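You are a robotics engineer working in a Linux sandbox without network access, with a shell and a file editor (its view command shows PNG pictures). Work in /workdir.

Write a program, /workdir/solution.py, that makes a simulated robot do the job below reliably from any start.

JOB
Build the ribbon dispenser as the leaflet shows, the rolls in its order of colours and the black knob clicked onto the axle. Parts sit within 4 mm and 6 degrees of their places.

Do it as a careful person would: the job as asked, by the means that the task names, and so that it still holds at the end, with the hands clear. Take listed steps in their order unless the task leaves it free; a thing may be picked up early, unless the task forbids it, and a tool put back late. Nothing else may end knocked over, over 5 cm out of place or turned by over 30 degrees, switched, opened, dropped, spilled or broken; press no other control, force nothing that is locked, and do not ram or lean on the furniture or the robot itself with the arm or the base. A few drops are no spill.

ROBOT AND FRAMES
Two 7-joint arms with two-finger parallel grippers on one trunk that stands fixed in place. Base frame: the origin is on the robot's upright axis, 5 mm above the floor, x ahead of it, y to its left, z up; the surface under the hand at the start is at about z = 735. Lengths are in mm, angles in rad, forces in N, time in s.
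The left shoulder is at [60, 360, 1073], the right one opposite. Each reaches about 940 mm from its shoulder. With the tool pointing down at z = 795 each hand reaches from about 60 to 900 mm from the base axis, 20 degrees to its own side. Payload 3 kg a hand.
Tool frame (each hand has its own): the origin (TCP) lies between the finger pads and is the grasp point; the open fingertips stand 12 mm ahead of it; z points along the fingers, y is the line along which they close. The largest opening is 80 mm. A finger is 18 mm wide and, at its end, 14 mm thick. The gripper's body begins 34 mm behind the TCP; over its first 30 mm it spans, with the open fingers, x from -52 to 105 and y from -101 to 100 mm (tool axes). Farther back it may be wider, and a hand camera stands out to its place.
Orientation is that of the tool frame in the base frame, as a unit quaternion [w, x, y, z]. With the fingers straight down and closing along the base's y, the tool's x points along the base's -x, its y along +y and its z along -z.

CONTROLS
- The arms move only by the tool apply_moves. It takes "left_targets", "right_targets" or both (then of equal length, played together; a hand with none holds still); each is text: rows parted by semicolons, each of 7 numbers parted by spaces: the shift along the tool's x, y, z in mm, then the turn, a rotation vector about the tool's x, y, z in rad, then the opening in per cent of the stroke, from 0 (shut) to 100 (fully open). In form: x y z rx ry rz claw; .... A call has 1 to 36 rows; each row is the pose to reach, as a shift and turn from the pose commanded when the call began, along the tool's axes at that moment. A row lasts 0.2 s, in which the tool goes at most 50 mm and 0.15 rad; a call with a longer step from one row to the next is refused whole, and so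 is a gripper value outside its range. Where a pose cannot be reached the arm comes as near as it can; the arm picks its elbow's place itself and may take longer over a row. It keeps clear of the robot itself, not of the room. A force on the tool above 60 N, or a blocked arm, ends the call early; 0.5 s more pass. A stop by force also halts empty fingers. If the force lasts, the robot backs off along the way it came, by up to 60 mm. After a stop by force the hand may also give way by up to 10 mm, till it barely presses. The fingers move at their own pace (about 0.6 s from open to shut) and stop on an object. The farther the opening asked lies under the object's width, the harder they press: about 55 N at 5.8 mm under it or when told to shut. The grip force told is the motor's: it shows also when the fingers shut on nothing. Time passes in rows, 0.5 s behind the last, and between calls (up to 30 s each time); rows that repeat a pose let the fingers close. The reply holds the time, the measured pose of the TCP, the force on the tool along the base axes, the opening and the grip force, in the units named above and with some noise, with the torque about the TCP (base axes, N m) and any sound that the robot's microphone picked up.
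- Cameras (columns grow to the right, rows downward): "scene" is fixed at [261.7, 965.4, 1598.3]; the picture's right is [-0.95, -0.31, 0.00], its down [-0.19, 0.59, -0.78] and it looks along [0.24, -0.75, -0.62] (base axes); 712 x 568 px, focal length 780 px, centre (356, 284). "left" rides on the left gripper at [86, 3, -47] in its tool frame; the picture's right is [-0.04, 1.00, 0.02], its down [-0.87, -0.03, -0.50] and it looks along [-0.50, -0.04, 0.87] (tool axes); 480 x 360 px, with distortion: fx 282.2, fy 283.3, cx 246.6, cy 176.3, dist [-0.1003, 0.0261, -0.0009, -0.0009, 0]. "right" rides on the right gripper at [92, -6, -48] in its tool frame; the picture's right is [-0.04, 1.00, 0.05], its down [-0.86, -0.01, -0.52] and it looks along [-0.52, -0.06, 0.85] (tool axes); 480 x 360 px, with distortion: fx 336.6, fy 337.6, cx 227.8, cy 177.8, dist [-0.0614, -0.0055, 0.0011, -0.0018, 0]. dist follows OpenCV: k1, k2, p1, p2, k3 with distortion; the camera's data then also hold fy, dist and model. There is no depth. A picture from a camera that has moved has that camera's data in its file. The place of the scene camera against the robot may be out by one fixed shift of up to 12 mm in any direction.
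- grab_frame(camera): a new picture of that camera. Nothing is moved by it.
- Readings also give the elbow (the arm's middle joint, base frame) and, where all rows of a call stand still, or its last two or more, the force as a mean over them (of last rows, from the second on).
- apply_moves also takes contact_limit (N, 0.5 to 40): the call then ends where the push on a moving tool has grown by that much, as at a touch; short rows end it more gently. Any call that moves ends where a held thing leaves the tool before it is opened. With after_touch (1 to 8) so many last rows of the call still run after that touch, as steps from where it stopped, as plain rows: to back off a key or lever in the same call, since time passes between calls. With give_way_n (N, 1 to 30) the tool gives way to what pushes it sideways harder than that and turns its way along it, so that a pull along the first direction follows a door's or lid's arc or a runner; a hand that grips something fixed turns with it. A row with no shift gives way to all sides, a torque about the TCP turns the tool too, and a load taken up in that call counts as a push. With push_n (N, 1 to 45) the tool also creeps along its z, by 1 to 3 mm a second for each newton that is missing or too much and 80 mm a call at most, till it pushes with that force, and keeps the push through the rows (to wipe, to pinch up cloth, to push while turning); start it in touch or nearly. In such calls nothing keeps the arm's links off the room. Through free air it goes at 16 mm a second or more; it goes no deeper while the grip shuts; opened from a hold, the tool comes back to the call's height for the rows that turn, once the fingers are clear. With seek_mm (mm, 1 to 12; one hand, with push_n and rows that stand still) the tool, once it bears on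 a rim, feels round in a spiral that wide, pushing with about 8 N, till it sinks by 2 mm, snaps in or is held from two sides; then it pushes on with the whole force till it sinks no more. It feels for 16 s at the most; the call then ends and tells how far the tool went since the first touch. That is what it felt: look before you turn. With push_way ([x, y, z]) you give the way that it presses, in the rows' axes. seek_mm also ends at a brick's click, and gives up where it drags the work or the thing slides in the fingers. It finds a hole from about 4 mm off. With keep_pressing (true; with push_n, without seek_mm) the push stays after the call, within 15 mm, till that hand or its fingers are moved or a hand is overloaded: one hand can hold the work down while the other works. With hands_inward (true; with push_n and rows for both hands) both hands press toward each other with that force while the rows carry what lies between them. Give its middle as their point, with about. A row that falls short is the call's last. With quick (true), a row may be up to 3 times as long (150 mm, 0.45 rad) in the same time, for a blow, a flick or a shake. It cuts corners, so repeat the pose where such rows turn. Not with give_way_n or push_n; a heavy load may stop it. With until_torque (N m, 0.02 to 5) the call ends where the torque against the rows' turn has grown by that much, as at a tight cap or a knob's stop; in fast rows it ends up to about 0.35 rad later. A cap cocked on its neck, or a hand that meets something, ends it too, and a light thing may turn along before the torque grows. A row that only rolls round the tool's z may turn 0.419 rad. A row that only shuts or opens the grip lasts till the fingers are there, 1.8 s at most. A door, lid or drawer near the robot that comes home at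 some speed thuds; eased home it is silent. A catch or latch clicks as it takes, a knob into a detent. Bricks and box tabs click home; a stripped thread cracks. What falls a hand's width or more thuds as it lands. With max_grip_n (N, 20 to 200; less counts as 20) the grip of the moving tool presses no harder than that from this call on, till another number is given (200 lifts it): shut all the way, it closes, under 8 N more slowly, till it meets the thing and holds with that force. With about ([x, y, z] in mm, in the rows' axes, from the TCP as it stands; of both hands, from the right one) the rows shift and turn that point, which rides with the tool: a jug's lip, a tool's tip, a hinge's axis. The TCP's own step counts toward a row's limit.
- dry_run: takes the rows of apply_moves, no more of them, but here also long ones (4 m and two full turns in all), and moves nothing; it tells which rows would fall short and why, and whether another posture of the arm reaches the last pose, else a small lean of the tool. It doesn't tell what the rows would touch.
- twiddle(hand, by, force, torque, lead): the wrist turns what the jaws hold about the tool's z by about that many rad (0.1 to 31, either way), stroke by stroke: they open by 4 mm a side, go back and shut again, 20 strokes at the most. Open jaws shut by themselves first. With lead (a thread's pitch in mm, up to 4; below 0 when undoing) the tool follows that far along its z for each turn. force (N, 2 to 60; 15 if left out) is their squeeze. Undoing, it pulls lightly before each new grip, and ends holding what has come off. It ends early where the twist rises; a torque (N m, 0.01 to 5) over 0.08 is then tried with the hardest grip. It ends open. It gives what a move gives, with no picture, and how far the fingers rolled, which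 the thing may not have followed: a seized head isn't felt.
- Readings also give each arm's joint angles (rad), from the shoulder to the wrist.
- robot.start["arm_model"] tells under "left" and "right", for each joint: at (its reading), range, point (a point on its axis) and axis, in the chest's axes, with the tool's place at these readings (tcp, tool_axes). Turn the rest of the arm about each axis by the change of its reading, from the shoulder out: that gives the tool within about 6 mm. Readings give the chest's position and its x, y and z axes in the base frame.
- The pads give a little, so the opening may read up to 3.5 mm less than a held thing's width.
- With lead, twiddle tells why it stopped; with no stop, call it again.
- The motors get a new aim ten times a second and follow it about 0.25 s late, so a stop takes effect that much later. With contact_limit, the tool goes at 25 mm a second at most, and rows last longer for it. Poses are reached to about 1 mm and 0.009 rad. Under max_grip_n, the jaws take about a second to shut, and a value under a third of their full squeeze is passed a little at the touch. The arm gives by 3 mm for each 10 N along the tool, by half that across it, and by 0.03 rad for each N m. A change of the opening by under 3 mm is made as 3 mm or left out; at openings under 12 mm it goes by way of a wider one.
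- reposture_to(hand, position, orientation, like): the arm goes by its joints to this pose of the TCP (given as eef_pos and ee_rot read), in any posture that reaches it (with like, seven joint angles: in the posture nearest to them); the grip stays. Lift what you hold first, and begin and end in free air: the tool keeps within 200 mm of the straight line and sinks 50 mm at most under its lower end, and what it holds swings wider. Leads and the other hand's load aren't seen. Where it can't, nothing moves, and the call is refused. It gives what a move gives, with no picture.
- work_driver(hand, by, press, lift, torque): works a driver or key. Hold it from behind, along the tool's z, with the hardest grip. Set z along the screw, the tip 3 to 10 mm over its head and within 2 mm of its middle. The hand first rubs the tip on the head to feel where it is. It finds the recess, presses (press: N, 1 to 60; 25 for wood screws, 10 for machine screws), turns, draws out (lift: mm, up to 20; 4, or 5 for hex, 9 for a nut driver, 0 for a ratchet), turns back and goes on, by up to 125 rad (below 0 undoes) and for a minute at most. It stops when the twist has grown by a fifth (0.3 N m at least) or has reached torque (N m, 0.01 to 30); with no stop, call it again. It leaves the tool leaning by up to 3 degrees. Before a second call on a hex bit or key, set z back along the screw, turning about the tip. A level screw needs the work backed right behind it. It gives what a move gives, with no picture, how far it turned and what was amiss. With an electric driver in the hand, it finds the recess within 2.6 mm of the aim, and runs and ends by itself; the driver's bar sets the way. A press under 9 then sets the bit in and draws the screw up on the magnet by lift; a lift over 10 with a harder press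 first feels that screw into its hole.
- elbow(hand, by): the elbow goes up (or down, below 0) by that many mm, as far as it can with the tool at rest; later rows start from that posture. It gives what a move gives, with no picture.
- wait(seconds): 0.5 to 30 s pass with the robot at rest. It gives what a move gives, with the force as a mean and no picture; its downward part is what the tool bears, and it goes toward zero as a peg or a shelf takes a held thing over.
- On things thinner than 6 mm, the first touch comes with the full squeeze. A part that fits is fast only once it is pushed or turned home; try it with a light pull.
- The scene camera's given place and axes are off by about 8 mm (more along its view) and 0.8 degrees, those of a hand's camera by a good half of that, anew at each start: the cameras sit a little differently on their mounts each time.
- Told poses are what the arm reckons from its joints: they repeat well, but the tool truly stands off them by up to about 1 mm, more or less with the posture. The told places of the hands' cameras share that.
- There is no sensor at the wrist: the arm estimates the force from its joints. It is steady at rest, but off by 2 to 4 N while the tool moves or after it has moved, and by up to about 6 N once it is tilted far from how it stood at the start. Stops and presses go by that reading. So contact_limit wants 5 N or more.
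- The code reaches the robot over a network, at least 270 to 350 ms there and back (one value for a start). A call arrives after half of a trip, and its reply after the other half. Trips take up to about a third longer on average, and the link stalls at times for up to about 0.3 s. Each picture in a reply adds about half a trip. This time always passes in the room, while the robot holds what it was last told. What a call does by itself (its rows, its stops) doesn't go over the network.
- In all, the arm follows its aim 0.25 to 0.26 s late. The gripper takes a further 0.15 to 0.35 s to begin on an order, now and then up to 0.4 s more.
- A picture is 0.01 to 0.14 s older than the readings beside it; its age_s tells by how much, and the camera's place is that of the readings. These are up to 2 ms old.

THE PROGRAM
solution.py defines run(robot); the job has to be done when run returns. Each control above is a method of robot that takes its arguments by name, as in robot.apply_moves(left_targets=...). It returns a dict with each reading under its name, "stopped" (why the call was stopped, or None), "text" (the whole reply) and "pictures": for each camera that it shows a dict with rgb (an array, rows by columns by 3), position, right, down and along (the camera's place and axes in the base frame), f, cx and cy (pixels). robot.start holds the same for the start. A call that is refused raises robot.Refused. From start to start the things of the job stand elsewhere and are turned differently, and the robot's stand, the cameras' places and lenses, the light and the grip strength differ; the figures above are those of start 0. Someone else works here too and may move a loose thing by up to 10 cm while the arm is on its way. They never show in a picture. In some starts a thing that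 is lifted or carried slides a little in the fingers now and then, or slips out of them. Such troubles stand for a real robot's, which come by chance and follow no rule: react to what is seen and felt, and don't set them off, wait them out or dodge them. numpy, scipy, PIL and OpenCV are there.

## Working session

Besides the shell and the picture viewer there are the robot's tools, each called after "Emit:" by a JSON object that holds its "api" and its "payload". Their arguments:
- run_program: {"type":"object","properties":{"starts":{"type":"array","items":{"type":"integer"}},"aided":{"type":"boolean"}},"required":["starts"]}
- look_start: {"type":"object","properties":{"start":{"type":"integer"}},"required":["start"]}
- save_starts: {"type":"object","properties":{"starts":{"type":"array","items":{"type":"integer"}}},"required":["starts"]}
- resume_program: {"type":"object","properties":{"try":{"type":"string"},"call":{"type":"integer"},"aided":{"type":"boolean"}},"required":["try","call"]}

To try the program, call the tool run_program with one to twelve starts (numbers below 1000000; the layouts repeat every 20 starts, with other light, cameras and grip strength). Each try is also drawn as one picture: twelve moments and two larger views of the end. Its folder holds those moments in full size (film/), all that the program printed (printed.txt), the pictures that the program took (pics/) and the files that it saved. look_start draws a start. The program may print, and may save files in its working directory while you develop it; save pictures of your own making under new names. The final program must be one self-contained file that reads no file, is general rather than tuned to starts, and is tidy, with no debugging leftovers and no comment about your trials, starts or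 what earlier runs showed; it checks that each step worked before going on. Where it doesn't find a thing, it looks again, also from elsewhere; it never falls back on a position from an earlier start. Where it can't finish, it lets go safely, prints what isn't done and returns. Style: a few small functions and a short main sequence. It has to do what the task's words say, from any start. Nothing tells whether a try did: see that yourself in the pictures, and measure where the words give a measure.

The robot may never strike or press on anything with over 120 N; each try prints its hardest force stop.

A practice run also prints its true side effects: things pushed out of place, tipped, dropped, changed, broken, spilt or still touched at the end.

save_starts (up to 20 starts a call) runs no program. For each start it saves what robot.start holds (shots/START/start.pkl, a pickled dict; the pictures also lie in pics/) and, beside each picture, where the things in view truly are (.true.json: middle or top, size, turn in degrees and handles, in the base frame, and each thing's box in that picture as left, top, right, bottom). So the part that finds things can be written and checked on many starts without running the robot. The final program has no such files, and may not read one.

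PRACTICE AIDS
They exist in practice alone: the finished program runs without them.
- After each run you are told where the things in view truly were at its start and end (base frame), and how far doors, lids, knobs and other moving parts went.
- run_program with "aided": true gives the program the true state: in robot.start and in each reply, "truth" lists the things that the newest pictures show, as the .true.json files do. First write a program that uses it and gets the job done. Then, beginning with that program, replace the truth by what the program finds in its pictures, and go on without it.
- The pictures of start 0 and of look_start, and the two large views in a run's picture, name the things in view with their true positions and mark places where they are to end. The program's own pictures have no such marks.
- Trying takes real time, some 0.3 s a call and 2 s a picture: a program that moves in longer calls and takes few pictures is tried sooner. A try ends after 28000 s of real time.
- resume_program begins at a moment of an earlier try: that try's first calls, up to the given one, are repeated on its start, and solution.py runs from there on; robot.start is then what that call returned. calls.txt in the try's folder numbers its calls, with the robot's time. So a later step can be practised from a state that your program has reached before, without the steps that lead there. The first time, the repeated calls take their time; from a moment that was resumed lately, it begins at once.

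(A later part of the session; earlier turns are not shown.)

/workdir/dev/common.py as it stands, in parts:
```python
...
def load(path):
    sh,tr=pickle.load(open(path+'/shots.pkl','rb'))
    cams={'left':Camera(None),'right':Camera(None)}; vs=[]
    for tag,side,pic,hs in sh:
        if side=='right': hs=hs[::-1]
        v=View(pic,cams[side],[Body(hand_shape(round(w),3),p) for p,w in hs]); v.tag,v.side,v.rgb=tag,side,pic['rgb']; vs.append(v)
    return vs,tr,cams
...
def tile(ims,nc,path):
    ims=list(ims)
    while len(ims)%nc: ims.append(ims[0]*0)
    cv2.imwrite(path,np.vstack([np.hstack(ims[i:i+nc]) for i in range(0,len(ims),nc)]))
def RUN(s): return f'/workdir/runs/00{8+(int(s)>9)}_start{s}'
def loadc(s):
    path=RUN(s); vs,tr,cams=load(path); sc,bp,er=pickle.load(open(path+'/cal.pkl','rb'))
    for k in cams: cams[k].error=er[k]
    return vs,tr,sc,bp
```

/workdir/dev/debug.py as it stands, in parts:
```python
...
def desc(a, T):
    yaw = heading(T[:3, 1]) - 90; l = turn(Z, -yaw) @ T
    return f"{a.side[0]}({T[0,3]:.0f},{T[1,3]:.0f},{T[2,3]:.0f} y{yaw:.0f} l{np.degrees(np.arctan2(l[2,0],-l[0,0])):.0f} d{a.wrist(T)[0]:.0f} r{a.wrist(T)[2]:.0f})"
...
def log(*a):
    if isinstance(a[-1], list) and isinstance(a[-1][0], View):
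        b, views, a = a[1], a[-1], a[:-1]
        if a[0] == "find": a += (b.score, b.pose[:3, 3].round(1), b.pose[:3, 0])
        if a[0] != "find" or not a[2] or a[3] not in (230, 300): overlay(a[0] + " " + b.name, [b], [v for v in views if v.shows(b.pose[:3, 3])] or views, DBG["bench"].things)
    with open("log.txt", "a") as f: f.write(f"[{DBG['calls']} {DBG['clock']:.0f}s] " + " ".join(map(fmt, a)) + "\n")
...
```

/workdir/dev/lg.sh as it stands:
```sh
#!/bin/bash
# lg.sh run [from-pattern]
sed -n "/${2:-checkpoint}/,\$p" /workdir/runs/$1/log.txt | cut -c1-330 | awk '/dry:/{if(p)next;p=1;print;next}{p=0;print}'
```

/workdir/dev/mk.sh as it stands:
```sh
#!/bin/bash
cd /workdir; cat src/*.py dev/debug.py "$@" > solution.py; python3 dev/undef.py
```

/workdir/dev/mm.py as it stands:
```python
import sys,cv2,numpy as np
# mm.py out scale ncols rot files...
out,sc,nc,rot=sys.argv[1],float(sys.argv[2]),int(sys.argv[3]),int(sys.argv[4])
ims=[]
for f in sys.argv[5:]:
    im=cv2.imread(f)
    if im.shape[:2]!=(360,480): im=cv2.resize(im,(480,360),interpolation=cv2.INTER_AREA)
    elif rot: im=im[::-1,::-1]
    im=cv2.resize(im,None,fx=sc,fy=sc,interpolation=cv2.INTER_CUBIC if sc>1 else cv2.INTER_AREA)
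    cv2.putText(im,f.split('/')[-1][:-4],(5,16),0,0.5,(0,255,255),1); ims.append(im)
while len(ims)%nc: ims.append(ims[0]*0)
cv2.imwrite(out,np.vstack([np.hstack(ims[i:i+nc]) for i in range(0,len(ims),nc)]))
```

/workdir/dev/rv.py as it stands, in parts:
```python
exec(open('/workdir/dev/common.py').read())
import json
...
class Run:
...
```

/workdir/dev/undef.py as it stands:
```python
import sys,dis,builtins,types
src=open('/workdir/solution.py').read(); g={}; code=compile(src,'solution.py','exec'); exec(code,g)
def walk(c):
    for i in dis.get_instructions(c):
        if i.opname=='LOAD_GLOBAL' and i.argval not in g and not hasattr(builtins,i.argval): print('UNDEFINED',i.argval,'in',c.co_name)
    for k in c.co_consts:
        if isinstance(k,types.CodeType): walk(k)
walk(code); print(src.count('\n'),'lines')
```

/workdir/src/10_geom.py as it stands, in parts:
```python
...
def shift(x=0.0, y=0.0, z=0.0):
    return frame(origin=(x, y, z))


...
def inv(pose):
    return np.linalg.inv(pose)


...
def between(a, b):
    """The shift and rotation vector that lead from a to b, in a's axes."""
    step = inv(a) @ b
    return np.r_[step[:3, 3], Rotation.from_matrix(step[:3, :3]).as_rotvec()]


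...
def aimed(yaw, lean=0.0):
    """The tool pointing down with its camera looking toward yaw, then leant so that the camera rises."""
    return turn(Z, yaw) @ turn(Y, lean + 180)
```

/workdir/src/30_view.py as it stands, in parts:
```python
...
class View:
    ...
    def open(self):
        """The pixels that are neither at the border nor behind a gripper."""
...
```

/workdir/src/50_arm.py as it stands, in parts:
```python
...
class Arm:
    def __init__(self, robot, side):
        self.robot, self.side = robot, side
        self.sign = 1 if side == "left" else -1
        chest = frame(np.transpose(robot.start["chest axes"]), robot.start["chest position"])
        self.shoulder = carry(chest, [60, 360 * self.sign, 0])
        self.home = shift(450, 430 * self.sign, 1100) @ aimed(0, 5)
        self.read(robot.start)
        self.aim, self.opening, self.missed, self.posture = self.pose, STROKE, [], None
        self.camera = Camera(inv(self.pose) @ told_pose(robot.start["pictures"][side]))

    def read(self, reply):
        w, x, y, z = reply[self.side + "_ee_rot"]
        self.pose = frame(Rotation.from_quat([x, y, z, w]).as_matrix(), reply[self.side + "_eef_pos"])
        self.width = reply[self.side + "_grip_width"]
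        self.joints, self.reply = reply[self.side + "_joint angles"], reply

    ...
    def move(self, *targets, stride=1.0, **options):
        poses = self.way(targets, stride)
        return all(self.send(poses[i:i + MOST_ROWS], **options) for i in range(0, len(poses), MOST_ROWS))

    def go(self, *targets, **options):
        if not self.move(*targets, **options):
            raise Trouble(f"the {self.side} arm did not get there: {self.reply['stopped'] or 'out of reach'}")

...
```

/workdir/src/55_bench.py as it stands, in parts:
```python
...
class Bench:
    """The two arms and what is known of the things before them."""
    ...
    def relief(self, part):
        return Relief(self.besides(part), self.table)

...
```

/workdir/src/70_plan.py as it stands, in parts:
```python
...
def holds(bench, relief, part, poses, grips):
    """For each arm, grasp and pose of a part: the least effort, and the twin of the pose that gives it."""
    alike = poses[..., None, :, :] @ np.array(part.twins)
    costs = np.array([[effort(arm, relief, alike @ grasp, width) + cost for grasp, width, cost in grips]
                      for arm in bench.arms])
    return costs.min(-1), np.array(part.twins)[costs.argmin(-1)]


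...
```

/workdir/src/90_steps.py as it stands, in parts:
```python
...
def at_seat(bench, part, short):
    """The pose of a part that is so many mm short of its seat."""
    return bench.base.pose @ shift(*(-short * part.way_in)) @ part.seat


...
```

```bash
cd /workdir; dev/lg.sh 013_start0 | cut -c1-210 | head -24; echo; dev/lg.sh 013_start14 "plan axle" | cut -c1-250 | head -50
```

```text
[86 189s] checkpoint
[87 193s] plan base w55 l(602,8,757 y-5 l-0 d569 r73)>l(590,-10,757 y-90 l-0 d569 r-10)
[90 198s] pick base s0.95 e[-0.1 -0.1  0.1] (0.41 0.24)
[97 211s] grip base s0.92 e[-0.   0.2  0.6] [-0.1 -0.3 -1.3 -1.1  0.2 -0.2] 0.90 0.29 [-0.2 -0.  -1.4  0.2  0.4 -0.1] 55.20 55
[107 235s] find base s0.90 e[-0.1  0.5  0.3] True 25 0.66 [590.3  -9.5 735.5] [ 0. -1. -0.]
[108 238s] checkpoint
[110 245s] plan left cheek w9 r(665,-318,794 y-16 l-0 d523 r-65)>r(590,70,797 y-180 l0 d598 r96)
[113 248s] pick left cheek s0.82 e[ 1.   0.2 -0.5] (0.99 0.27)
[121 266s] grip left cheek s0.87 e[6.2 0.6 5.4] [-0.5  6.7  5.3 -6.2 -1.3  0.1] 0.59 0.32 [  0.2  10.7 -35.4  21.4   2.    2. ] 9.20 9
[121 266s] plan left cheek w9 r(590,70,868 y-180 l0 d593 r96)>r(598,71,791 y0 l6 d626 r-82)
[125 275s] grip left cheek s0.93 e[-0.6  0.6  0.9] [-0.1  4.9 -5.7 -5.5 -1.4  0.1] 0.68 0.24 [  0.3   1.  -33.   -3.4  -2.6   2.5] 9.20 9
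[125 275s] plan left cheek w9 r(598,71,866 y0 l6 d622 r-81)>r(589,70,797 y-180 l1 d596 r95)
[129 284s] grip left cheek s0.93 e[1.2 0.4 2.7] [0.  0.9 2.7 2.8 0.3 0.2] 0.57 0.28 [ -0.    4.  -28.6  -2.    2.    2.8] 9.20 9
[131 288s] grip left cheek s0.84 e[6.8 0.4 6.8] [-0.4  5.7  4.  -7.  -1.4 -0.2] 0.72 0.29 [  0.5   0.1 -31.   -6.1  -0.8  -0. ] 9.20 9
[131 288s] TROUBLE the left cheek has slid in the fingers
[143 312s] find base s0.90 e[-0.   0.6  0.3] True 25 0.68 [590.4  -9.4 735.5] [ 0. -1.  0.]
[144 318s] plan left cheek w9 r(450,-430,1100 y0 l5 d404 r-36)>r(581,69,790 y-180 l5 d578 r94)
[148 326s] grip left cheek s0.92 e[9.2 1.  8.3] [-0.1  1.9  0.1 -6.2 -1.2  0.6] 0.74 0.27 [ -0.    0.9 -29.5  -4.5  -0.3   0.6] 9.20 9
[148 326s] plan left cheek w9 r(582,70,866 y-180 l5 d572 r94)>r(578,69,788 y-180 l11 d559 r90)
[151 329s] grip left cheek s0.88 e[8.3 1.  7.5] [-0.3 -0.1 -1.3 -1.1 -0.3  1.1] 0.88 0.23 [-0.7 -0.5 -3.8 -2.4 -0.5  0. ] 9.20 9
[152 334s]    move: {'contact_limit': 8} stopped in row 2 (right hand): touch; 
[152 334s] TROUBLE the right arm did not get there: stopped in row 2 (right hand): the force on the tool changed by as much as was asked; the commanded pose now lies on the row's line, as far along as the tool 
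[158 344s]    move: {'contact_limit': 8} stopped in row 3 (right hand): touch; 
[190 394s] find rail s0.98 e[0.7 0.2 1.6] True 25 0.70 [ 444.7 -379.8  750.6] [0.28 0.96 0.  ]

[477 966s] plan axle w22 r(758,-532,761 y-268 l-12 d653 r69)>r(633,-152,780 y85 l-12 d514 r30)
[480 971s] pick axle s1.01 e[ 0.   0.5 -1.8] (1.52 1.35)
[493 995s] grip axle s1.21 e[-0.2 -0.2 -0.9] [ 0.1  0.6 -0.7 -0.  -0.3 -0.4] 1.20 0.59 [ 0.1  0.7 -0.7 -0.  -0.3 -0.4] 21.10 21
[502 1016s] grip axle s1.27 e[-0.3  0.3 -0.8] [ 0.2 -0.2  0.4 -0.  -0.1  0.2] 1.24 0.63 [-0.9 -0.4  0.1  0.2 -0.   0.3] 20.90 21
[502 1016s] sight base s0.91 e[-1.  -0.2 -0. ] [ 0.3 -0.5  0.1  0.   0.1 -0. ]
[508 1028s] in [180.3  -0.8  -0.6  -0.1   0.4   0.2] base s0.92 e[-0.9 -0.5 -0.3] [ 0.3  0.2 -0.2  0.1 -0.1 -0. ]
[510 1036s] in [19.4  0.3  1.8 -0.1  0.6 -0.1] base s0.91 e[-0.6 -0.4 -0.4] [-4.1 -0.1 -0.1  0.1 -0.1  0.1]
[511 1040s] TROUBLE the axle did not go through
[517 1054s]    move: {'contact_limit': 8} stopped in row 4 (right hand): touch; 
[549 1108s] find base s0.80 e[-0.4  0.1 -0.1] True 25 0.25 [642.6 -35.5 742. ] [-0.09 -1.   -0.  ]
[555 1120s] find axle s0.86 e[-3.5  3.   2.1] True 25 0.60 [718.5 -72.  752.1] [-0.06 -1.    0.03]
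[556 1126s] plan axle w22 r(712,-169,757 y86 l-10 d592 r33)>r(633,-148,780 y85 l-12 d515 r29)
[559 1130s] pick axle s0.46 e[-3.5  3.   2.1] (0.00 0.00)
[559 1130s] TROUBLE the axle is not where it was seen
[569 1145s] find base s0.80 e[-0.2  0.  -0.1] True 25 0.23 [642.7 -35.7 742.1] [-0.09 -1.   -0.  ]
[575 1157s] find axle s0.87 e[-3.2  2.9  1.5] True 25 0.60 [718.8 -72.1 751.5] [-0.07 -1.    0.03]
[576 1163s] plan axle w22 r(712,-169,757 y86 l-10 d592 r32)>r(633,-148,780 y85 l-12 d515 r29)
[579 1168s] pick axle s0.56 e[-0.8 -0.6  1.5] (4.24 1.11)
[593 1194s] grip axle s1.23 e[ 0.1 -0.5  0.4] [-1.2 -0.5 -2.4 -0.  -0.1  0.4] 1.20 0.65 [-1.  -0.5 -2.9 -0.5 -0.5  0.4] 21.10 21
[596 1200s]    dry: left hand would fall short: row 2, 3, 4, 5, 6 (row 2: the arm would meet the other arm; short by 17.0 mm and 0.733 rad; another posture of the arm reaches the last pose)
[604 1218s] grip axle s1.25 e[-0.5  0.5 -0.2] [-0.1  0.2 -0.2 -0.  -0.1 -0.1] 1.25 0.65 [-0.1  0.2 -0.2 -1.  -0.1 -0.1] 21.10 21
[604 1218s] sight base s0.89 e[-0.7  0.1  0. ] [-0.1 -0.5  0.1  0.   0.1  0. ]
[610 1230s] in [180.5  -0.4   0.6  -0.    0.3   0.3] base s0.91 e[-0.7 -0.2 -0.2] [ 0.3  0.1 -0.2  0.  -0.1 -0.1]
[612 1238s] in [15.6 -0.3  0.7 -0.1  0.3  0.3] base s0.90 e[-0.7 -0.3 -0.3] [ 0.1 -0.  -0.1  0.  -0.   0. ]
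[627 1270s] check axle s0.50 e[-1.6 -6.9  0.6] 0.58 [ 0.6 -0.6  0.3 -0.  -0.1 -0.3] [0.5  0.35 0.4  0.25]
[628 1272s] checkpoint
[629 1276s] plan knob w22 r(879,-547,763 y-212 l48 d672 r80)>r(613,-250,757 y0 l-25 d431 r-63) via
[633 1286s] pick knob s0.82 e[-0.7 -0.1  0. ] (3.54 0.07)
[641 1303s] grip knob s0.57 e[ 0.1 -0.3 -0. ] [ 0.4 -0.3 -0.5  0.   0.4  0.1] 0.73 0.34 [ 9.5 -0.1 -0.6 -1.3 -0.3  4.7] 20.90 21
[641 1303s] plan knob w21 r(613,-251,873 y0 l-25 d400 r-63)>r(604,-250,761 y-1 l-20 d428 r-63) via
[644 1308s] grip knob s0.46 e[ 7.9  1.6 -3.7] [ 0.1 -0.4 -1.4  0.1  0.6  0.1] 0.73 0.30 [10.5  1.9  0.8  0.  -2.3  1.5] 20.90 21
[644 1308s] plan knob w21 r(603,-251,872 y-1 l-20 d403 r-62)>r(606,-228,763 y-60 l-18 d470 r-134) via
[647 1315s] grip knob s0.71 e[  9.8 -14.7  -4.8] [-0.9  0.7 -0.5 -0.  -1.5 -0.8] 0.68 0.31 [12.   0.5 -0.5 -1.5  1.  -0.1] 20.90 21
[656 1333s] find knob s0.73 e[-0.2  0.5 -0.7] True 25 0.51 [ 607.8 -228.5  752.3] [ 0.46 -0.89 -0.  ]
[656 1333s] plan knob w22 l(606,-225,757 y-62 l-25 d656 r21)>l(651,70,783 y-95 l-25 d556 r-43)
[661 1346s] pick knob s0.89 e[-0.8  0.7 -0.8] (0.56 1.03)
[668 1358s] grip knob s0.81 e[-0.2  1.1  0.7] [-0.4  0.1  1.2 -0.   0.7 -0.3] 0.84 0.45 [-0.6  0.1  1.2 -0.5  0.9 -1. ] 20.90 21
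[669 1362s]    move: {'contact_limit': 8} stopped in row 2 (left hand): touch; 
[669 1362s] TROUBLE the left arm did not get there: stopped in row 2 (left hand): the force on the tool changed by as much as was asked; the commanded pose now lies on the row's line, as far along as the tool got
[680 1381s] find base s0.82 e[ 0.2  0.5 -0.1] True 25 0.21 [644.2 -12.2 742. ] [-0.09 -1.   -0.  ]
[681 1387s] plan knob w21 l(450,430,1100 y0 l5 d406 r36)>l(653,93,782 y-95 l-26 d550 r-46)
[684 1393s] grip knob s0.81 e[0.3 1.3 0.2] [-0.4  0.1  0.1 -0.   0.2  0.2] 0.84 0.46 [-0.7 -0.1 -0.8  0.2 12.6 -1.1] 20.90 21
[686 1398s] grip knob s0.84 e[-0.   1.8  0.2] [-0.7  0.2 -0.6 -0.   0.6  0. ] 0.84 0.42 [-0.8  0.2 -1.6 -2.3 13.1 -0.2] 20.90 21
[686 1398s] sight base s0.91 e[-0.   0.1 -0.2] [ 0.4 -0.2 -0.1  0.  -0.1 -0. ]
[692 1414s] checkpoint
[693 1415s]    move: {'contact_limit': 8} stopped in row 1 (left hand): touch; 
[693 1415s] in [-18.4   1.2   0.1   0.3   0.4   0.1]
[694 1421s]    move: {'push_n': 45, 'seek_mm': 3} the left tool went since the first touch: [3.1, -25.1, 3.4] | stopped in row 5 (left hand): it sank and bears again, or is held from two sides; 
[694 1421s] press [ 5.6  5.8  2.9 -0.5  6.2  0.4]
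[705 1442s] check knob s0.28 e[-10.5  -4.5  20.5] 0.45 [-9.7 -0.7 -2.3  0.  -0.8 -0.3] [0.21 0.21 0.28 0.16]
```

```bash
cd /workdir && for s in 11 14 5; do echo == $s; grep -e TROUBLE -e "find.*False" runs/013_start$s/log.txt | cut -c1-150 | head -9; done;  dev/lg.sh 013_start5 "plan axle" | cut -c1-200 | head -16
```

```text
== 11
[121 274s] TROUBLE the right arm did not get there: stopped in row 9 (right hand): the held thing left the tool; the commanded pose is now the measure
[178 398s] TROUBLE the right cheek did not go in
[195 432s] TROUBLE the right arm did not get there: stopped in row 1 (right hand): the force on the tool changed by as much as was asked; the commande
[445 893s] TROUBLE the right arm found no way
[458 923s] TROUBLE no way was found to take the axle
[578 1157s] TROUBLE the right arm did not get there: stopped in row 3 (right hand): the force on the tool changed by as much as was asked; the command
[596 1192s] find axle s0.50 e[-26.9  35.5   3.5] False 25 0.17 [590.1 -81.5 783.5] [-0.29 -0.96  0.01]
[605 1206s] find axle s0.40 e[-70.   30.5 -18.6] False 150 0.29 [547.  -86.5 761.4] [-0.02 -1.    0.03]
[641 1274s] TROUBLE the fingers did not close on the axle
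== 14
[222 480s] TROUBLE the base is not where it was seen
[319 679s] TROUBLE the left arm did not get there: stopped in row 2 (left hand): the force on the tool changed by as much as was asked; the commanded 
[349 740s] TROUBLE no way was found to take the axle
[367 773s] TROUBLE no way was found to take the axle
[418 857s] TROUBLE no way was found to take the axle
[434 881s] find axle s1.14 e[222.5 325.5 -14.1] False 25 0.00 [ 978.5 -108.5  746.9] [-0.02  1.   -0.06]
[445 901s] find axle s0.44 e[253.3 131.8  77.3] False 150 0.00 [1009.3 -302.2  838.3] [ 0.99 -0.16  0.05]
[511 1040s] TROUBLE the axle did not go through
[559 1130s] TROUBLE the axle is not where it was seen
== 5
[151 328s] TROUBLE the right cheek did not go in
[170 382s] TROUBLE the right cheek did not go in
[405 836s] TROUBLE the right arm did not get there: stopped in row 2 (right hand): the force on the tool changed by as much as was asked; the commande
[461 953s] TROUBLE the right arm found no way
[464 959s] TROUBLE the right arm found no way
[494 1024s] TROUBLE the axle is not where it was seen
[546 1124s] TROUBLE the axle is not where it was seen
[569 1166s] TROUBLE the axle is not where it was seen
[400 825s] plan axle w21 r(677,-321,759 y-228 l0 d541 r83)>r(609,-109,776 y87 l-0 d524 r18)
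[403 831s] pick axle s0.59 e[-0.8 -0.3 -0.3] (0.35 0.46)
[405 836s]    move: {'contact_limit': 8} stopped in row 2 (right hand): touch; 
[405 836s] TROUBLE the right arm did not get there: stopped in row 2 (right hand): the force on the tool changed by as much as was asked; the commanded pose now lies on the row's line, as far along as
[415 854s] find base s0.90 e[ 0.1  0.  -0.1] True 25 0.26 [613.7  -0.3 738.8] [-0.04 -1.    0.  ]
[421 866s] find axle s0.93 e[-0.5 -0.1 -1. ] True 25 0.61 [ 615.5 -250.1  754. ] [ 0.67 -0.74 -0.02]
[422 871s] plan axle w8 r(622,-257,757 y-228 l-1 d497 r78)>r(512,95,752 y30 l-0 d565 r-60) via
[425 878s] pick axle s0.50 e[ 0.5  0.5 -1. ] (1.15 0.87)
[432 892s] grip axle s1.15 e[ 0.1 -0.3 -1.6] [ 0.5 -0.2 -0.5  0.  -1.1 -0.6] 1.05 0.00 [11.1 -0.4 -2.   0.2 -2.6 -0.6] 6.30 6
[436 905s]    move: {} the right forearm leant on something, up to 36 N | stops so far: 1 | stopped in row 13 (right hand): the arm was blocked; 
[443 917s] find axle s0.64 e[3.6 4.3 2. ] True 25 0.52 [524.6 104.3 748. ] [-0.88 -0.47  0.1 ]
[443 917s] plan axle w21 r(443,61,757 y28 l-6 d475 r-67)>r(609,-109,773 y88 l-12 d508 r27)
[448 928s] pick axle s0.79 e[4.4 2.2 2. ] (2.21 0.78)
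[461 953s] grip axle s0.81 e[0.3 5.2 1.3] [-1.4 -0.7 -2.   0.   0.6  0.2] 1.16 0.53 [ 2.9 -0.6 -2.7  0.9  3.3  0.2] 19.90 20
[461 953s] plan axle w20 r(601,-289,868 y88 l-12 d452 r45)>r(609,-106,781 y87 l-9 d515 r24)
[461 953s] TROUBLE the right arm found no way
```

```bash
cd /workdir && for s in 11 14 5; do echo == $s; grep -e " check .* " runs/013_start$s/log.txt | head -8 | awk '{printf "%s ", $6}'; echo; grep -e " pick .* " runs/013_start$s/log.txt | grep roll | sed 's/.* s\([0-9.]*\) .*(/\1(/' | tr '\n' ' '; echo; grep -e " in \[" runs/013_start$s/log.txt | head -3;  grep -e "grip .*roll" runs/013_start$s/log.txt | head -4 | cut -c1-200; done; grep -h "find.* 230 " runs/013_*/log.txt | sed 's/.*find \(.*\) s\([0-9.]*\) e.* 230 \([0-9.]*\).*/\1 \2 \3/' | awk '{k=$(NF-2); a[k]=a[k]" "$(NF-1)"/"$NF} END{for(k in a) print k,a[k]}'
```

```text
== 11
s0.87 s0.83 s0.70 s0.65 s0.68 s0.60 s0.74 s0.73 
0.79(0.33 0.80) 0.76(1.54 0.58) 0.79(0.75 0.99) 0.81(0.34 0.10) 0.59(0.99 2.15) 0.71(0.25 0.60) 
[152 333s] in [-0.2  0.8 11.8  0.1 -0.1  0.1]
[177 380s] in [-0.5  0.6 13.1 -0.1  0.1 -0.1]
[262 554s] in [ 0.6  0.2  1.2 -0.  -0.1 -0.1]
[282 591s] grip purple roll s0.90 e[ 0.4 -0.1  0.4] [ 0.3  0.1 -0.7 -0.  -1.  -0.1] 0.90 0.30 [ 0.6  0.1 -1.1  0.6 -0.7 -0.1] 47.30 47
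[284 595s] grip purple roll s0.76 e[ 0.5 -1.4 -0.3] [ 1.1  0.  -0.6 -0.  -0.1 -0.1] 0.71 0.09 [ 12.8   0.5 -20.    3.2 -21.4  -1.2] 46.90 47
[307 636s] grip yellow roll s0.84 e[0.1 0.9 0.9] [-1.1  0.3  0.5  0.   0.5 -0.3] 0.75 0.19 [ 1.2  0.4 -0.9 -0.2  2.5 -0.5] 46.90 47
[309 641s] grip yellow roll s0.72 e[0.9 0.9 1.1] [-0.2 -0.  -0.2 -0.  -1.1 -0. ] 0.67 0.10 [-0.7  0.4 -4.  -1.5 16.4  1.6] 46.90 47
== 14
s0.92 s0.79 s0.73 s0.66 s0.66 s0.70 s0.78 s0.70 
0.81(0.27 0.55) 0.66(0.31 0.53) 0.74(0.30 1.41) 0.73(1.54 0.49) 0.81(0.79 0.06) 0.51(0.62 0.85) 
[125 289s] in [-0.5  0.9 12.7  0.1  0.1 -0. ]
[150 343s] in [-0.9 -0.1  9.8  0.1  0.2  0.1]
[175 393s] in [-0.2  0.5  0.4  0.2 -0.1  0.1]
[171 384s] grip purple roll s0.89 e[-0.4  0.  -0.5] [ 0.6 -0.  -1.3  0.   0.5 -0.3] 0.89 0.27 [ 1.1 -0.  -1.9 -0.3  1.  -0.3] 48.80 49
[173 389s] grip purple roll s0.72 e[-0.3 -1.5 -0.6] [ 0.5  0.1 -1.3  0.  -0.1 -0.1] 0.44 0.16 [ 11.3  -0.7  -5.1  -3.9 -39.9   1.3] 48.80 49
[195 428s] grip orange roll s0.88 e[-0.6 -0.6 -1.1] [ 1.2 -0.2 -2.1  0.   0.2  0.7] 0.88 0.17 [ 0.1 -0.2 -1.3 -0.  -0.9  0.8] 48.60 49
[197 432s] grip orange roll s0.80 e[-0.6 -1.2 -1.7] [ 0.8  0.  -0.7 -0.   2.2 -0.1] 0.54 0.09 [-3.1 -0.  -2.3 -1.2 17.8 -1. ] 48.60 49
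== 5
s0.86 s0.89 s0.64 s0.66 s0.68 s0.73 s0.75 s0.76 
0.81(0.54 0.31) 0.76(0.62 0.81) 0.77(0.82 0.41) 0.80(0.75 0.82) 0.72(0.56 0.19) 0.81(0.86 0.99) 
[124 261s] in [-0.2 -0.2 13.7 -0.3  0.2  0. ]
[150 311s] in [-0.5  0.6 11.4  0.2  0.3 -0.1]
[169 364s] in [ 1.5  0.4 14.2  0.1 -0.2  1. ]
[260 546s] grip purple roll s0.90 e[-0.1  1.5  0.2] [-0.3 -0.   0.4  0.  -0.5  0. ] 0.90 0.24 [ 0.6  0.1 -0.8 -0.6  0.2 -0.1] 46.90 47
[262 550s] grip purple roll s0.52 e[0.2 1.4 1.1] [ 0.1 -0.  -0.2  0.   0.3  0.1] 0.48 0.03 [ -3.4   0.2  -1.9   0.6 -36.1  -0.2] 46.50 47
[284 590s] grip orange roll s0.90 e[-0.2  1.6  0.6] [-1.3 -0.1 -0.8 -0.  -0.7 -0.2] 0.90 0.21 [-2.  -0.2 -0.3 -0.7 -1.5 -0.2] 46.50 46
[286 595s] grip orange roll s0.78 e[-0.1  1.   0.3] [-0.2  0.1  0.  -0.   1.1 -0.2] 0.81 0.05 [-0.4  0.2  0.3 -0.2  0.2 -0.3] 46.50 46
roll  0.79/0.45 0.78/0.39 0.67/0.31 0.74/0.31 0.76/0.28 0.77/0.36 0.81/0.40 0.79/0.42 0.82/0.46 0.75/0.31 0.76/0.41 0.77/0.33 0.78/0.41 0.73/0.35 0.76/0.43 0.79/0.35 0.74/0.33 0.65/0.30 0.77/0.40 0.79/0.46 0.75/0.41 0.77/0.38 0.77/0.40 0.78/0.42
cheek  0.89/0.53 0.88/0.51 0.84/0.38 0.86/0.35 0.82/0.50 0.86/0.47 0.91/0.59 0.85/0.51
axle  0.86/0.65 0.79/0.61 0.91/0.53 0.89/0.64
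rail  0.92/0.69 0.87/0.52 0.98/0.76 0.83/0.64
knob  0.97/0.37 0.93/0.72 0.96/0.67 0.87/0.36
```

```bash
cd /workdir && cat > dev/lr.sh <<'E'
#!/bin/bash
# lr.sh run from to [width]
awk -v a=$2 -v b=$3 '{n=substr($1,2)+0} /^\[/&&n>=a&&n<=b' /workdir/runs/$1/log.txt | sed 's/the force on the tool changed.*/touch/; s/stopped in row//; s/hand would fall short//' | cut -c1-${4:-200}
E
chmod +x dev/lr.sh; dev/lr.sh 013_start11 168 195; echo; dev/lr.sh 013_start5 145 170;  echo; sed -n 433,437p runs/013_start5/calls.txt; dev/lr.sh 013_start14 312 319; dev/lr.sh 013_start11 430 458; ls runs/013_start5/film
```

```text
[173 373s] grip right cheek s0.95 e[0.1 0.5 0.7] [-0.2  0.1 -0.4 -0.9 -0.1 -0.1] 0.82 0.37 [ -0.4  -0.1 -14.4  -1.6   0.    0.3] 9.50 10
[175 377s] grip right cheek s0.78 e[-0.1  1.6  0.9] [-0.6 -0.6  1.   1.5  0.1  0.9] 0.87 0.26 [ -0.1   1.9 -13.1   5.4  -0.7  -0.1] 9.50 10
[175 377s] sight base s0.93 e[0.4 0.3 1.1] [ 0.4  0.1  0.   0.2  0.2 -0. ]
[177 380s]    move: {'contact_limit': 8}  1 (right hand): touch; 
[177 380s] in [-0.5  0.6 13.1 -0.1  0.1 -0.1]
[178 398s]    move: {'push_n': 12, 'seek_mm': 3} the right tool went since the first touch: [-1.2, -1.5, -1.9]
[178 398s] press [ 1.  -0.4 11.4 -0.9  0.2 -1. ]
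[178 398s] TROUBLE the right cheek did not go in
[188 415s] find base s0.95 e[0.3 0.5 1. ] True 25 0.57 [ 621.7 -101.7  746.7] [-0.29 -0.96  0.  ]
[189 422s] plan right cheek w10 r(453,-431,1098 y1 l5 d408 r-35)>r(599,-182,810 y-17 l-14 d447 r-89)
[192 425s] grip right cheek s0.95 e[1.1 0.3 0.4] [ 0.5  0.1 -0.7 -2.4 -0.2 -1. ] 0.88 0.29 [  0.5  -0.3 -11.   -2.2  -0.2  -0.6] 9.50 10
[194 429s] grip right cheek s0.94 e[-0.3  1.4  1. ] [-0.4 -0.8  0.8  0.8  0.   0.9] 0.78 0.30 [ -0.5  12.3 -13.7  -3.6   0.7   0.3] 9.50 10
[194 429s] sight base s0.88 e[0.2 0.6 1. ] [-0.1 -0.1 -0.   0.1  0.1  0. ]
[195 432s]    move: {'contact_limit': 8}  1 (right hand): touch; 
[195 432s] TROUBLE the right arm did not get there:  1 (right hand): touch

[146 303s] grip right cheek s0.94 e[-0.3  0.  -0.2] [-0.2 -0.2  0.6  0.1 -0.2  0.1] 0.85 0.29 [ 0.2  1.2 -6.   6.3  0.1 -1.1] 9.40 9
[148 307s] grip right cheek s0.93 e[ 0.2  0.2 -0.2] [ 0.1 -0.5  0.2 -1.   0.3  0.2] 0.92 0.28 [-0.  -2.1 -3.8 -4.2  0.3  0.6] 9.40 9
[148 307s] sight base s0.96 e[-0.1  0.2 -0.1] [ 0.4  0.1 -0.   0.1  0.  -0. ]
[150 311s]    move: {'contact_limit': 8}  1 (right hand): touch; 
[150 311s] in [-0.5  0.6 11.4  0.2  0.3 -0.1]
[151 328s]    move: {'push_n': 12, 'seek_mm': 3} the right tool went since the first touch: [-1.3, -1.5, -1.1]
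[151 328s] press [ 0.6 -0.3 10.1  0.5  0.3  0. ]
[151 328s] TROUBLE the right cheek did not go in
[161 346s] find base s0.95 e[ 0.1 -0.1 -0.1] True 25 0.61 [619.7   5.9 738.7] [-0. -1. -0.]
[162 352s] plan right cheek w9 r(457,-432,1098 y1 l5 d411 r-35)>r(620,-76,802 y-0 l-1 d541 r-73)
[165 357s] grip right cheek s0.94 e[-0.4 -0.3 -0.1] [-0.1  1.2  0.6  2.9 -0.1 -0.1] 0.91 0.30 [ 0.3  3.5 -7.9 10.  -0.2 -1.2] 9.40 9
[167 361s] grip right cheek s0.94 e[-1.7  0.2  0.2] [ 0.2 -0.9  1.2  2.5  0.  -0.3] 0.75 0.27 [-0.2  1.1 -6.8  8.6  0.6  0.5] 9.40 9
[167 361s] sight base s0.96 e[ 0.1 -0.4 -0. ] [ 0.3 -0.   0.1  0.1  0.  -0. ]
[169 364s]    move: {'contact_limit': 8}  1 (right hand): touch; 
[169 364s] in [ 1.5  0.4 14.2  0.1 -0.2  1. ]
[170 382s]    move: {'push_n': 12, 'seek_mm': 3} the right tool went since the first touch: [-0.3, 1.7, -5.2]
[170 382s] press [-0.  -0.8  9.3 -3.3 -0.1  0. ]
[170 382s] TROUBLE the right cheek did not go in

433 898.5 s apply_moves
434 900.1 s apply_moves
435 901.8 s apply_moves
436 905.4 s apply_moves
437 908.2 s reposture_to
[315 671s] grip red roll s0.77 e[-0.2 -0.4  0.7] [-0.9 -0.  -0.2 -0.   6.3 -2.5] 0.78 0.19 [-0.7 -0.3  0.1  0.4  6.5 -2.4] 49.30 49
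[315 671s] plan red roll w49 l(637,-104,873 y85 l17 d622 r156)>l(637,-105,780 y88 l23 d622 r154)
[318 674s] grip red roll s0.74 e[ 0.2 -0.7  0. ] [-0.5  0.  -0.3  0.  -0.6 -0.3] 0.77 0.19 [-2.4 -0.1 -3.3  0.1 -2.2 -0.2] 49.30 49
[319 679s]    move: {'contact_limit': 8}  2 (left hand): touch; 
[319 679s] TROUBLE the left arm did not get there:  2 (left hand): touch
[431 867s] pick axle s0.87 e[0.  0.9 0.3] (0.46 0.59)
[445 893s] grip axle s0.70 e[0.1 0.8 4.4] [-0.8 -0.3 -1.9 -0.  -1.3  0.1] 1.25 0.56 [-0.2 -0.3 -5.6 -0.3 -3.6  0.1] 20.10 20
[445 893s] plan axle w20 r(537,-382,875 y73 l-12 d381 r42)>r(590,-208,783 y73 l-16 d447 r25)
[445 893s] TROUBLE the right arm found no way
[457 916s] find base s0.89 e[0.2 0.2 0.7] True 25 0.29 [ 621.6 -102.   746.4] [-0.29 -0.96 -0.  ]
[458 923s] TROUBLE no way was found to take the axle
00_0s.png
01_36s.png
02_73s.png
03_116s.png
04_193s.png
05_275s.png
06_384s.png
07_533s.png
08_754s.png
09_881s.png
10_1033s.png
11_1166s.png
```

```bash
cd /workdir && cat > /tmp/a.py <<'E'
exec(open('/workdir/dev/rv.py').read())
for n,c in (('013_start14',349),('013_start11',425)):
    r=Run(n,c); b=r.b; p=r.parts[8]
    path=[at_seat(b,p,o) for o in np.linspace(p.lead,15,6)]
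    costs,tw=holds(b,b.relief(p),p,np.array([p.pose,*path]),p.grasps)
    for g,c in zip(p.grasps,costs[1]):
        if g[1]>15 and 1<g[0][2,3]<5: print(desc(b.right,g[0])[:22],c.round(1))
E
python3 /tmp/a.py; python3 dev/mm.py /tmp/a.jpg 1.3 2 0 runs/013_start5/film/09* runs/013_start5/film/10*
```

```text
r(98,0,2 y0 l-12 d908  [inf 3.4 3.6 3.7 inf inf inf]
r(98,0,2 y0 l-0 d906 r [inf 2.8 3.  3.2 5.4 3.5 5.7]
r(98,0,2 y0 l15 d909 r [inf 2.4 2.6 2.8 2.9 3.1 3.3]
r(98,0,2 y0 l25 d915 r [inf 2.4 2.5 2.7 2.9 3.  3.2]
r(98,0,2 y0 l40 d935 r [inf 2.7 2.9 3.  3.2 3.3 3.4]
r(98,0,2 y-180 l-25 d9 [inf 1.2 1.2 1.2 1.2 1.2 1.2]
r(98,0,2 y-180 l-12 d9 [inf 0.9 0.9 0.9 0.9 0.9 0.9]
r(98,0,2 y-180 l-0 d90 [inf 0.7 0.7 0.7 0.7 0.7 inf]
r(98,0,2 y-180 l15 d90 [inf 0.9 0.9 0.9 0.9 inf inf]
r(98,0,2 y-180 l25 d91 [inf 1.2 1.2 1.2 1.2 inf inf]
r(98,0,4 y0 l-12 d906  [inf 4.1 4.3 4.4 inf inf inf]
r(98,0,4 y0 l-0 d904 r [inf 3.5 3.7 3.9 6.1 4.2 6.4]
r(98,0,4 y0 l15 d907 r [inf 3.1 3.3 3.5 3.6 3.8 4. ]
r(98,0,4 y0 l25 d913 r [inf 3.1 3.2 3.4 3.6 3.7 3.9]
r(98,0,4 y0 l40 d934 r [inf 3.4 3.6 3.7 3.9 4.  4.1]
r(98,0,4 y-180 l-25 d9 [inf 1.9 1.9 1.9 1.9 1.9 1.9]
r(98,0,4 y-180 l-12 d9 [inf 1.6 1.6 1.6 1.6 1.6 1.6]
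r(98,0,4 y-180 l-0 d90 [inf 1.4 1.4 1.4 1.4 1.4 inf]
r(98,0,4 y-180 l15 d90 [inf 1.6 1.6 1.6 1.6 inf inf]
r(98,0,4 y-180 l25 d91 [inf 1.9 1.9 1.9 1.9 inf inf]
r(94,0,2 y0 l-12 d908  [2.3 3.7 inf inf inf inf inf]
r(94,0,2 y0 l-0 d906 r [1.8 3.1 3.4 3.6 inf inf inf]
r(94,0,2 y0 l15 d909 r [inf 2.7 2.9 3.1 3.3 3.5 3.7]
r(94,0,2 y0 l25 d915 r [inf 2.6 2.8 3.  3.2 3.3 3.5]
r(94,0,2 y0 l40 d935 r [inf 2.9 3.  3.2 3.4 3.5 3.7]
r(94,0,2 y-180 l-25 d9 [inf 1.2 1.2 1.2 1.2 1.2 1.2]
r(94,0,2 y-180 l-12 d9 [0.8 0.8 0.8 0.8 0.8 0.8 0.8]
r(94,0,2 y-180 l-0 d90 [0.7 0.7 0.7 0.7 0.7 0.7 2.7]
r(94,0,2 y-180 l15 d90 [0.9 0.9 0.9 0.9 0.9 inf inf]
r(94,0,2 y-180 l25 d91 [inf 1.2 1.2 1.2 1.2 inf inf]
r(94,0,4 y0 l-12 d906  [3.  4.4 inf inf inf inf inf]
r(94,0,4 y0 l-0 d904 r [2.5 3.8 4.1 4.3 inf inf inf]
r(94,0,4 y0 l15 d907 r [2.2 3.4 3.6 3.8 4.  4.2 4.4]
r(94,0,4 y0 l25 d913 r [2.3 3.3 3.5 3.7 3.9 4.  4.2]
r(94,0,4 y0 l40 d933 r [2.9 3.6 3.7 3.9 4.1 4.2 4.4]
r(94,0,4 y-180 l-25 d9 [2.  1.9 1.9 1.9 1.9 1.9 1.9]
r(94,0,4 y-180 l-12 d9 [1.5 1.5 1.5 1.5 1.5 1.5 1.5]
r(94,0,4 y-180 l-0 d90 [1.4 1.4 1.4 1.4 1.4 1.4 3.4]
r(94,0,4 y-180 l15 d90 [1.6 1.6 1.6 1.6 1.6 inf inf]
r(94,0,4 y-180 l25 d91 [1.9 1.9 1.9 1.9 1.9 inf inf]
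```

View /tmp/a.jpg

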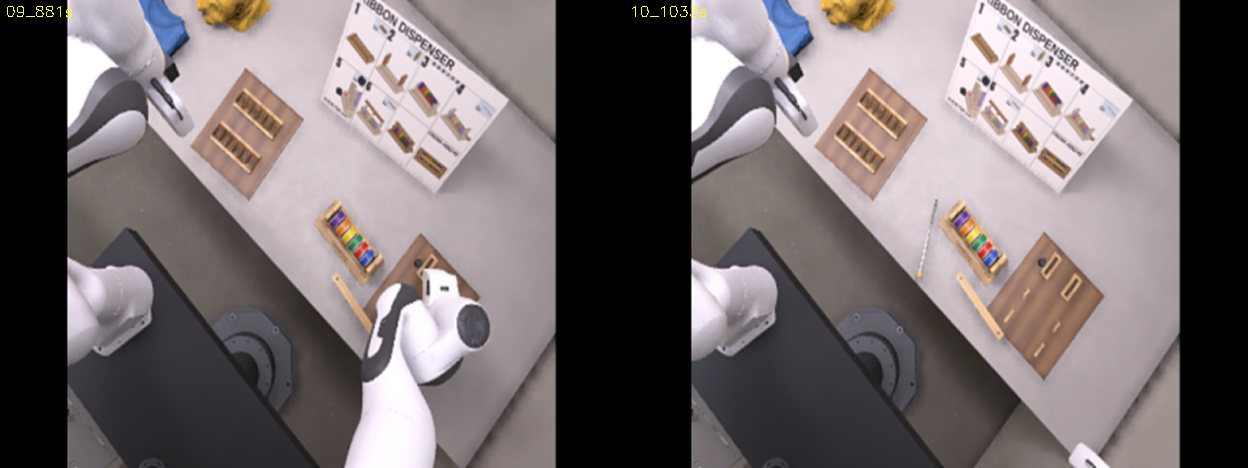

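```bash
cd /workdir && cat > /tmp/a.py <<'E'
exec(open('/workdir/dev/common.py').read())
ims=[]
for s in range(20):
    st=pickle.load(open(f'/workdir/shots/{s}/start.pkl','rb')); p=st['pictures']['scene']
    z=pickle.load(open(RUN(s)+'/cal.pkl','rb'))[1][2,3]
    xs=np.arange(1400,100,-6.); ys=np.arange(700,-1100,-6.); G=np.stack([*np.meshgrid(xs,ys,indexing='ij'),np.full((len(xs),len(ys)),z)],-1)-p['position']
    u=np.stack([G@np.array(p['right']),G@np.array(p['down'])],-1)/(G@np.array(p['along']))[...,None]*p['f']+[p['cx'],p['cy']]
    im=cv2.remap(np.ascontiguousarray(p['rgb'][...,::-1]),np.float32(u),None,cv2.INTER_LINEAR)
    for y in (-500,-600,-700,-800):
        for x in (300,500,700,900): cv2.circle(im,(int((700-y)/6),int((1400-x)/6)),1,(0,0,255),-1)
    cv2.putText(im,str(s),(5,16),0,.5,(0,255,255)); ims.append(im)
tile(ims,5,'/tmp/a.jpg')
E
python3 /tmp/a.py
```

```text
(no output)
```

View /tmp/a.jpg

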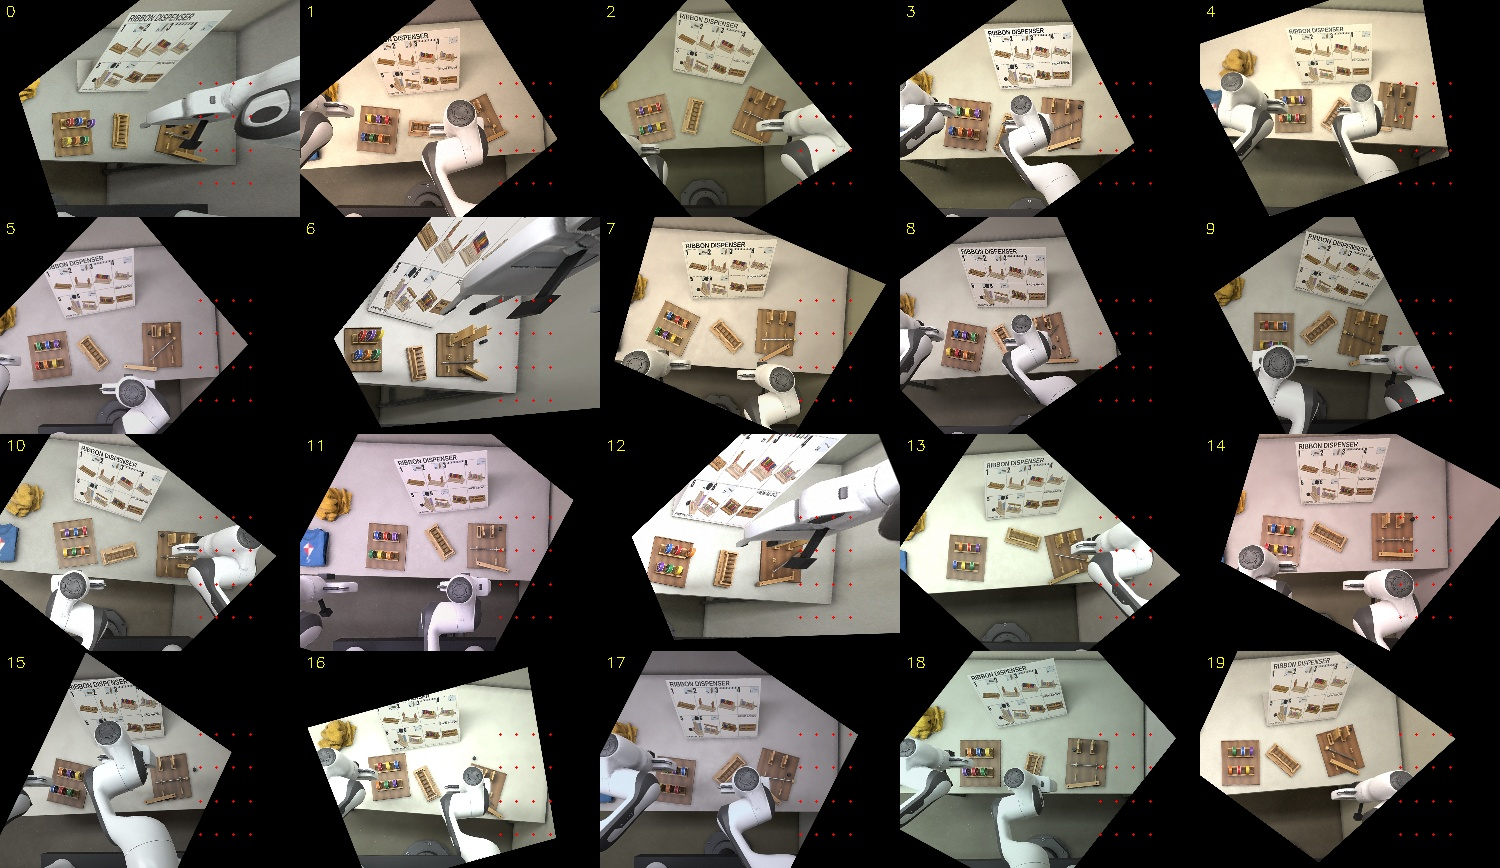

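```bash
cd /workdir && cat > dev/ex5.py <<'E'

def run(robot):
    b = Bench(robot); a = b.right
    def el(t): log(t, np.array(a.reply["right_elbow"]).round(), np.array(a.joints))
    a.go(a.home); b.left.go(b.left.home); el("home")
    for x, y, yaw in ((620, -257, -100), (620, -257, -228), (570,-100,-100), (512, 95, 30), (480,-150,15)):
        a.move(shift(x, y, 930) @ aimed(yaw)); el((x, y, yaw))
    t = a.reply["clock"]; a.read(b.robot.elbow(hand="right", by=200)); el("elbow %.1f" % (a.reply["clock"] - t)); log(a.reply["text"][-200:].replace("\n","|"), between(a.aim, a.pose))
    for x, y, yaw in ((620, -257, -100), (620, -257, -228), (570,-100,-100), (512, 95, 30), (480,-150,15)):
        a.move(shift(x, y, 930) @ aimed(yaw)); el((x, y, yaw))
        try:
            t = a.reply["clock"]; a.read(b.robot.elbow(hand="right", by=200)); el("   elbow %.1f" % (a.reply["clock"] - t))
        except robot.Refused as e: log(e)
    p = shift(600, -200, 930) @ aimed(90); a.go(p); log("arrive", between(p, a.pose))
    for k in range(2): a.go(p); log("same", between(p, a.pose))
    for k in range(4): a.go(p @ inv(a.pose) @ a.aim); log("trim", between(p, a.pose))
    for d in (3, 3, 10, 10):
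        p = shift(y=d) @ p; a.go(shift(y=d) @ a.aim, stride=0.06); log("step", d, between(p, a.pose))
E
dev/mk.sh dev/ex5.py
```

```text
1678 lines
```

Emit:
{"api": "run_program", "payload": {"starts": [14], "aided": true}}

```text
start 14: the program ran to its end; ended at 81 s after 33 calls; force stops 0; side effects: none; picture: runs/014_start14/film.png
truly, at the start (base frame, mm): ribbon dispenser base middle [778.0, -52.0, 757.0], turned -117.0 degrees; ribbon roll middle [697.0, 193.0, 775.0], turned -6.0 degrees; ribbon roll middle [814.0, 206.0, 775.0], turned 16.0 degrees; ribbon roll middle [820.0, 258.0, 775.0], turned -9.0 degrees; ribbon roll middle [703.0, 245.0, 775.0], turned 27.0 degrees; ribbon roll middle [808.0, 155.0, 775.0], turned -5.0 degrees; ribbon roll middle [709.0, 297.0, 775.0], turned -9.0 degrees; wooden cheek middle [862.0, -380.0, 789.0], turned 91.0 degrees; wooden cheek middle [862.0, -460.0, 789.0], turned 91.0 degrees; steel axle middle [757.0, -434.0, 761.0], turned -180.0 degrees; wooden rail middle [670.0, -447.0, 762.0], turned 88.0 degrees; black end knob middle [877.0, -546.0, 756.0], turned -16.0 degrees; parts board middle [756.0, 226.0, 755.0], turned -97.0 degrees
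truly, at the end (base frame, mm): ribbon dispenser base middle [778.0, -52.0, 757.0], turned -117.0 degrees; ribbon roll middle [697.0, 193.0, 775.0], turned -6.0 degrees; ribbon roll middle [814.0, 206.0, 775.0], turned 16.0 degrees; ribbon roll middle [820.0, 258.0, 775.0], turned -9.0 degrees; ribbon roll middle [703.0, 245.0, 775.0], turned 27.0 degrees; ribbon roll middle [808.0, 155.0, 775.0], turned -5.0 degrees; ribbon roll middle [709.0, 297.0, 775.0], turned -9.0 degrees; wooden cheek middle [862.0, -380.0, 789.0], turned 91.0 degrees; wooden cheek middle [862.0, -460.0, 789.0], turned 91.0 degrees; steel axle middle [757.0, -434.0, 761.0], turned -180.0 degrees; wooden rail middle [670.0, -447.0, 762.0], turned 88.0 degrees; black end knob middle [877.0, -546.0, 756.0], turned -16.0 degrees; parts board middle [777.0, -431.0, 752.0], turned -89.0 degrees
```

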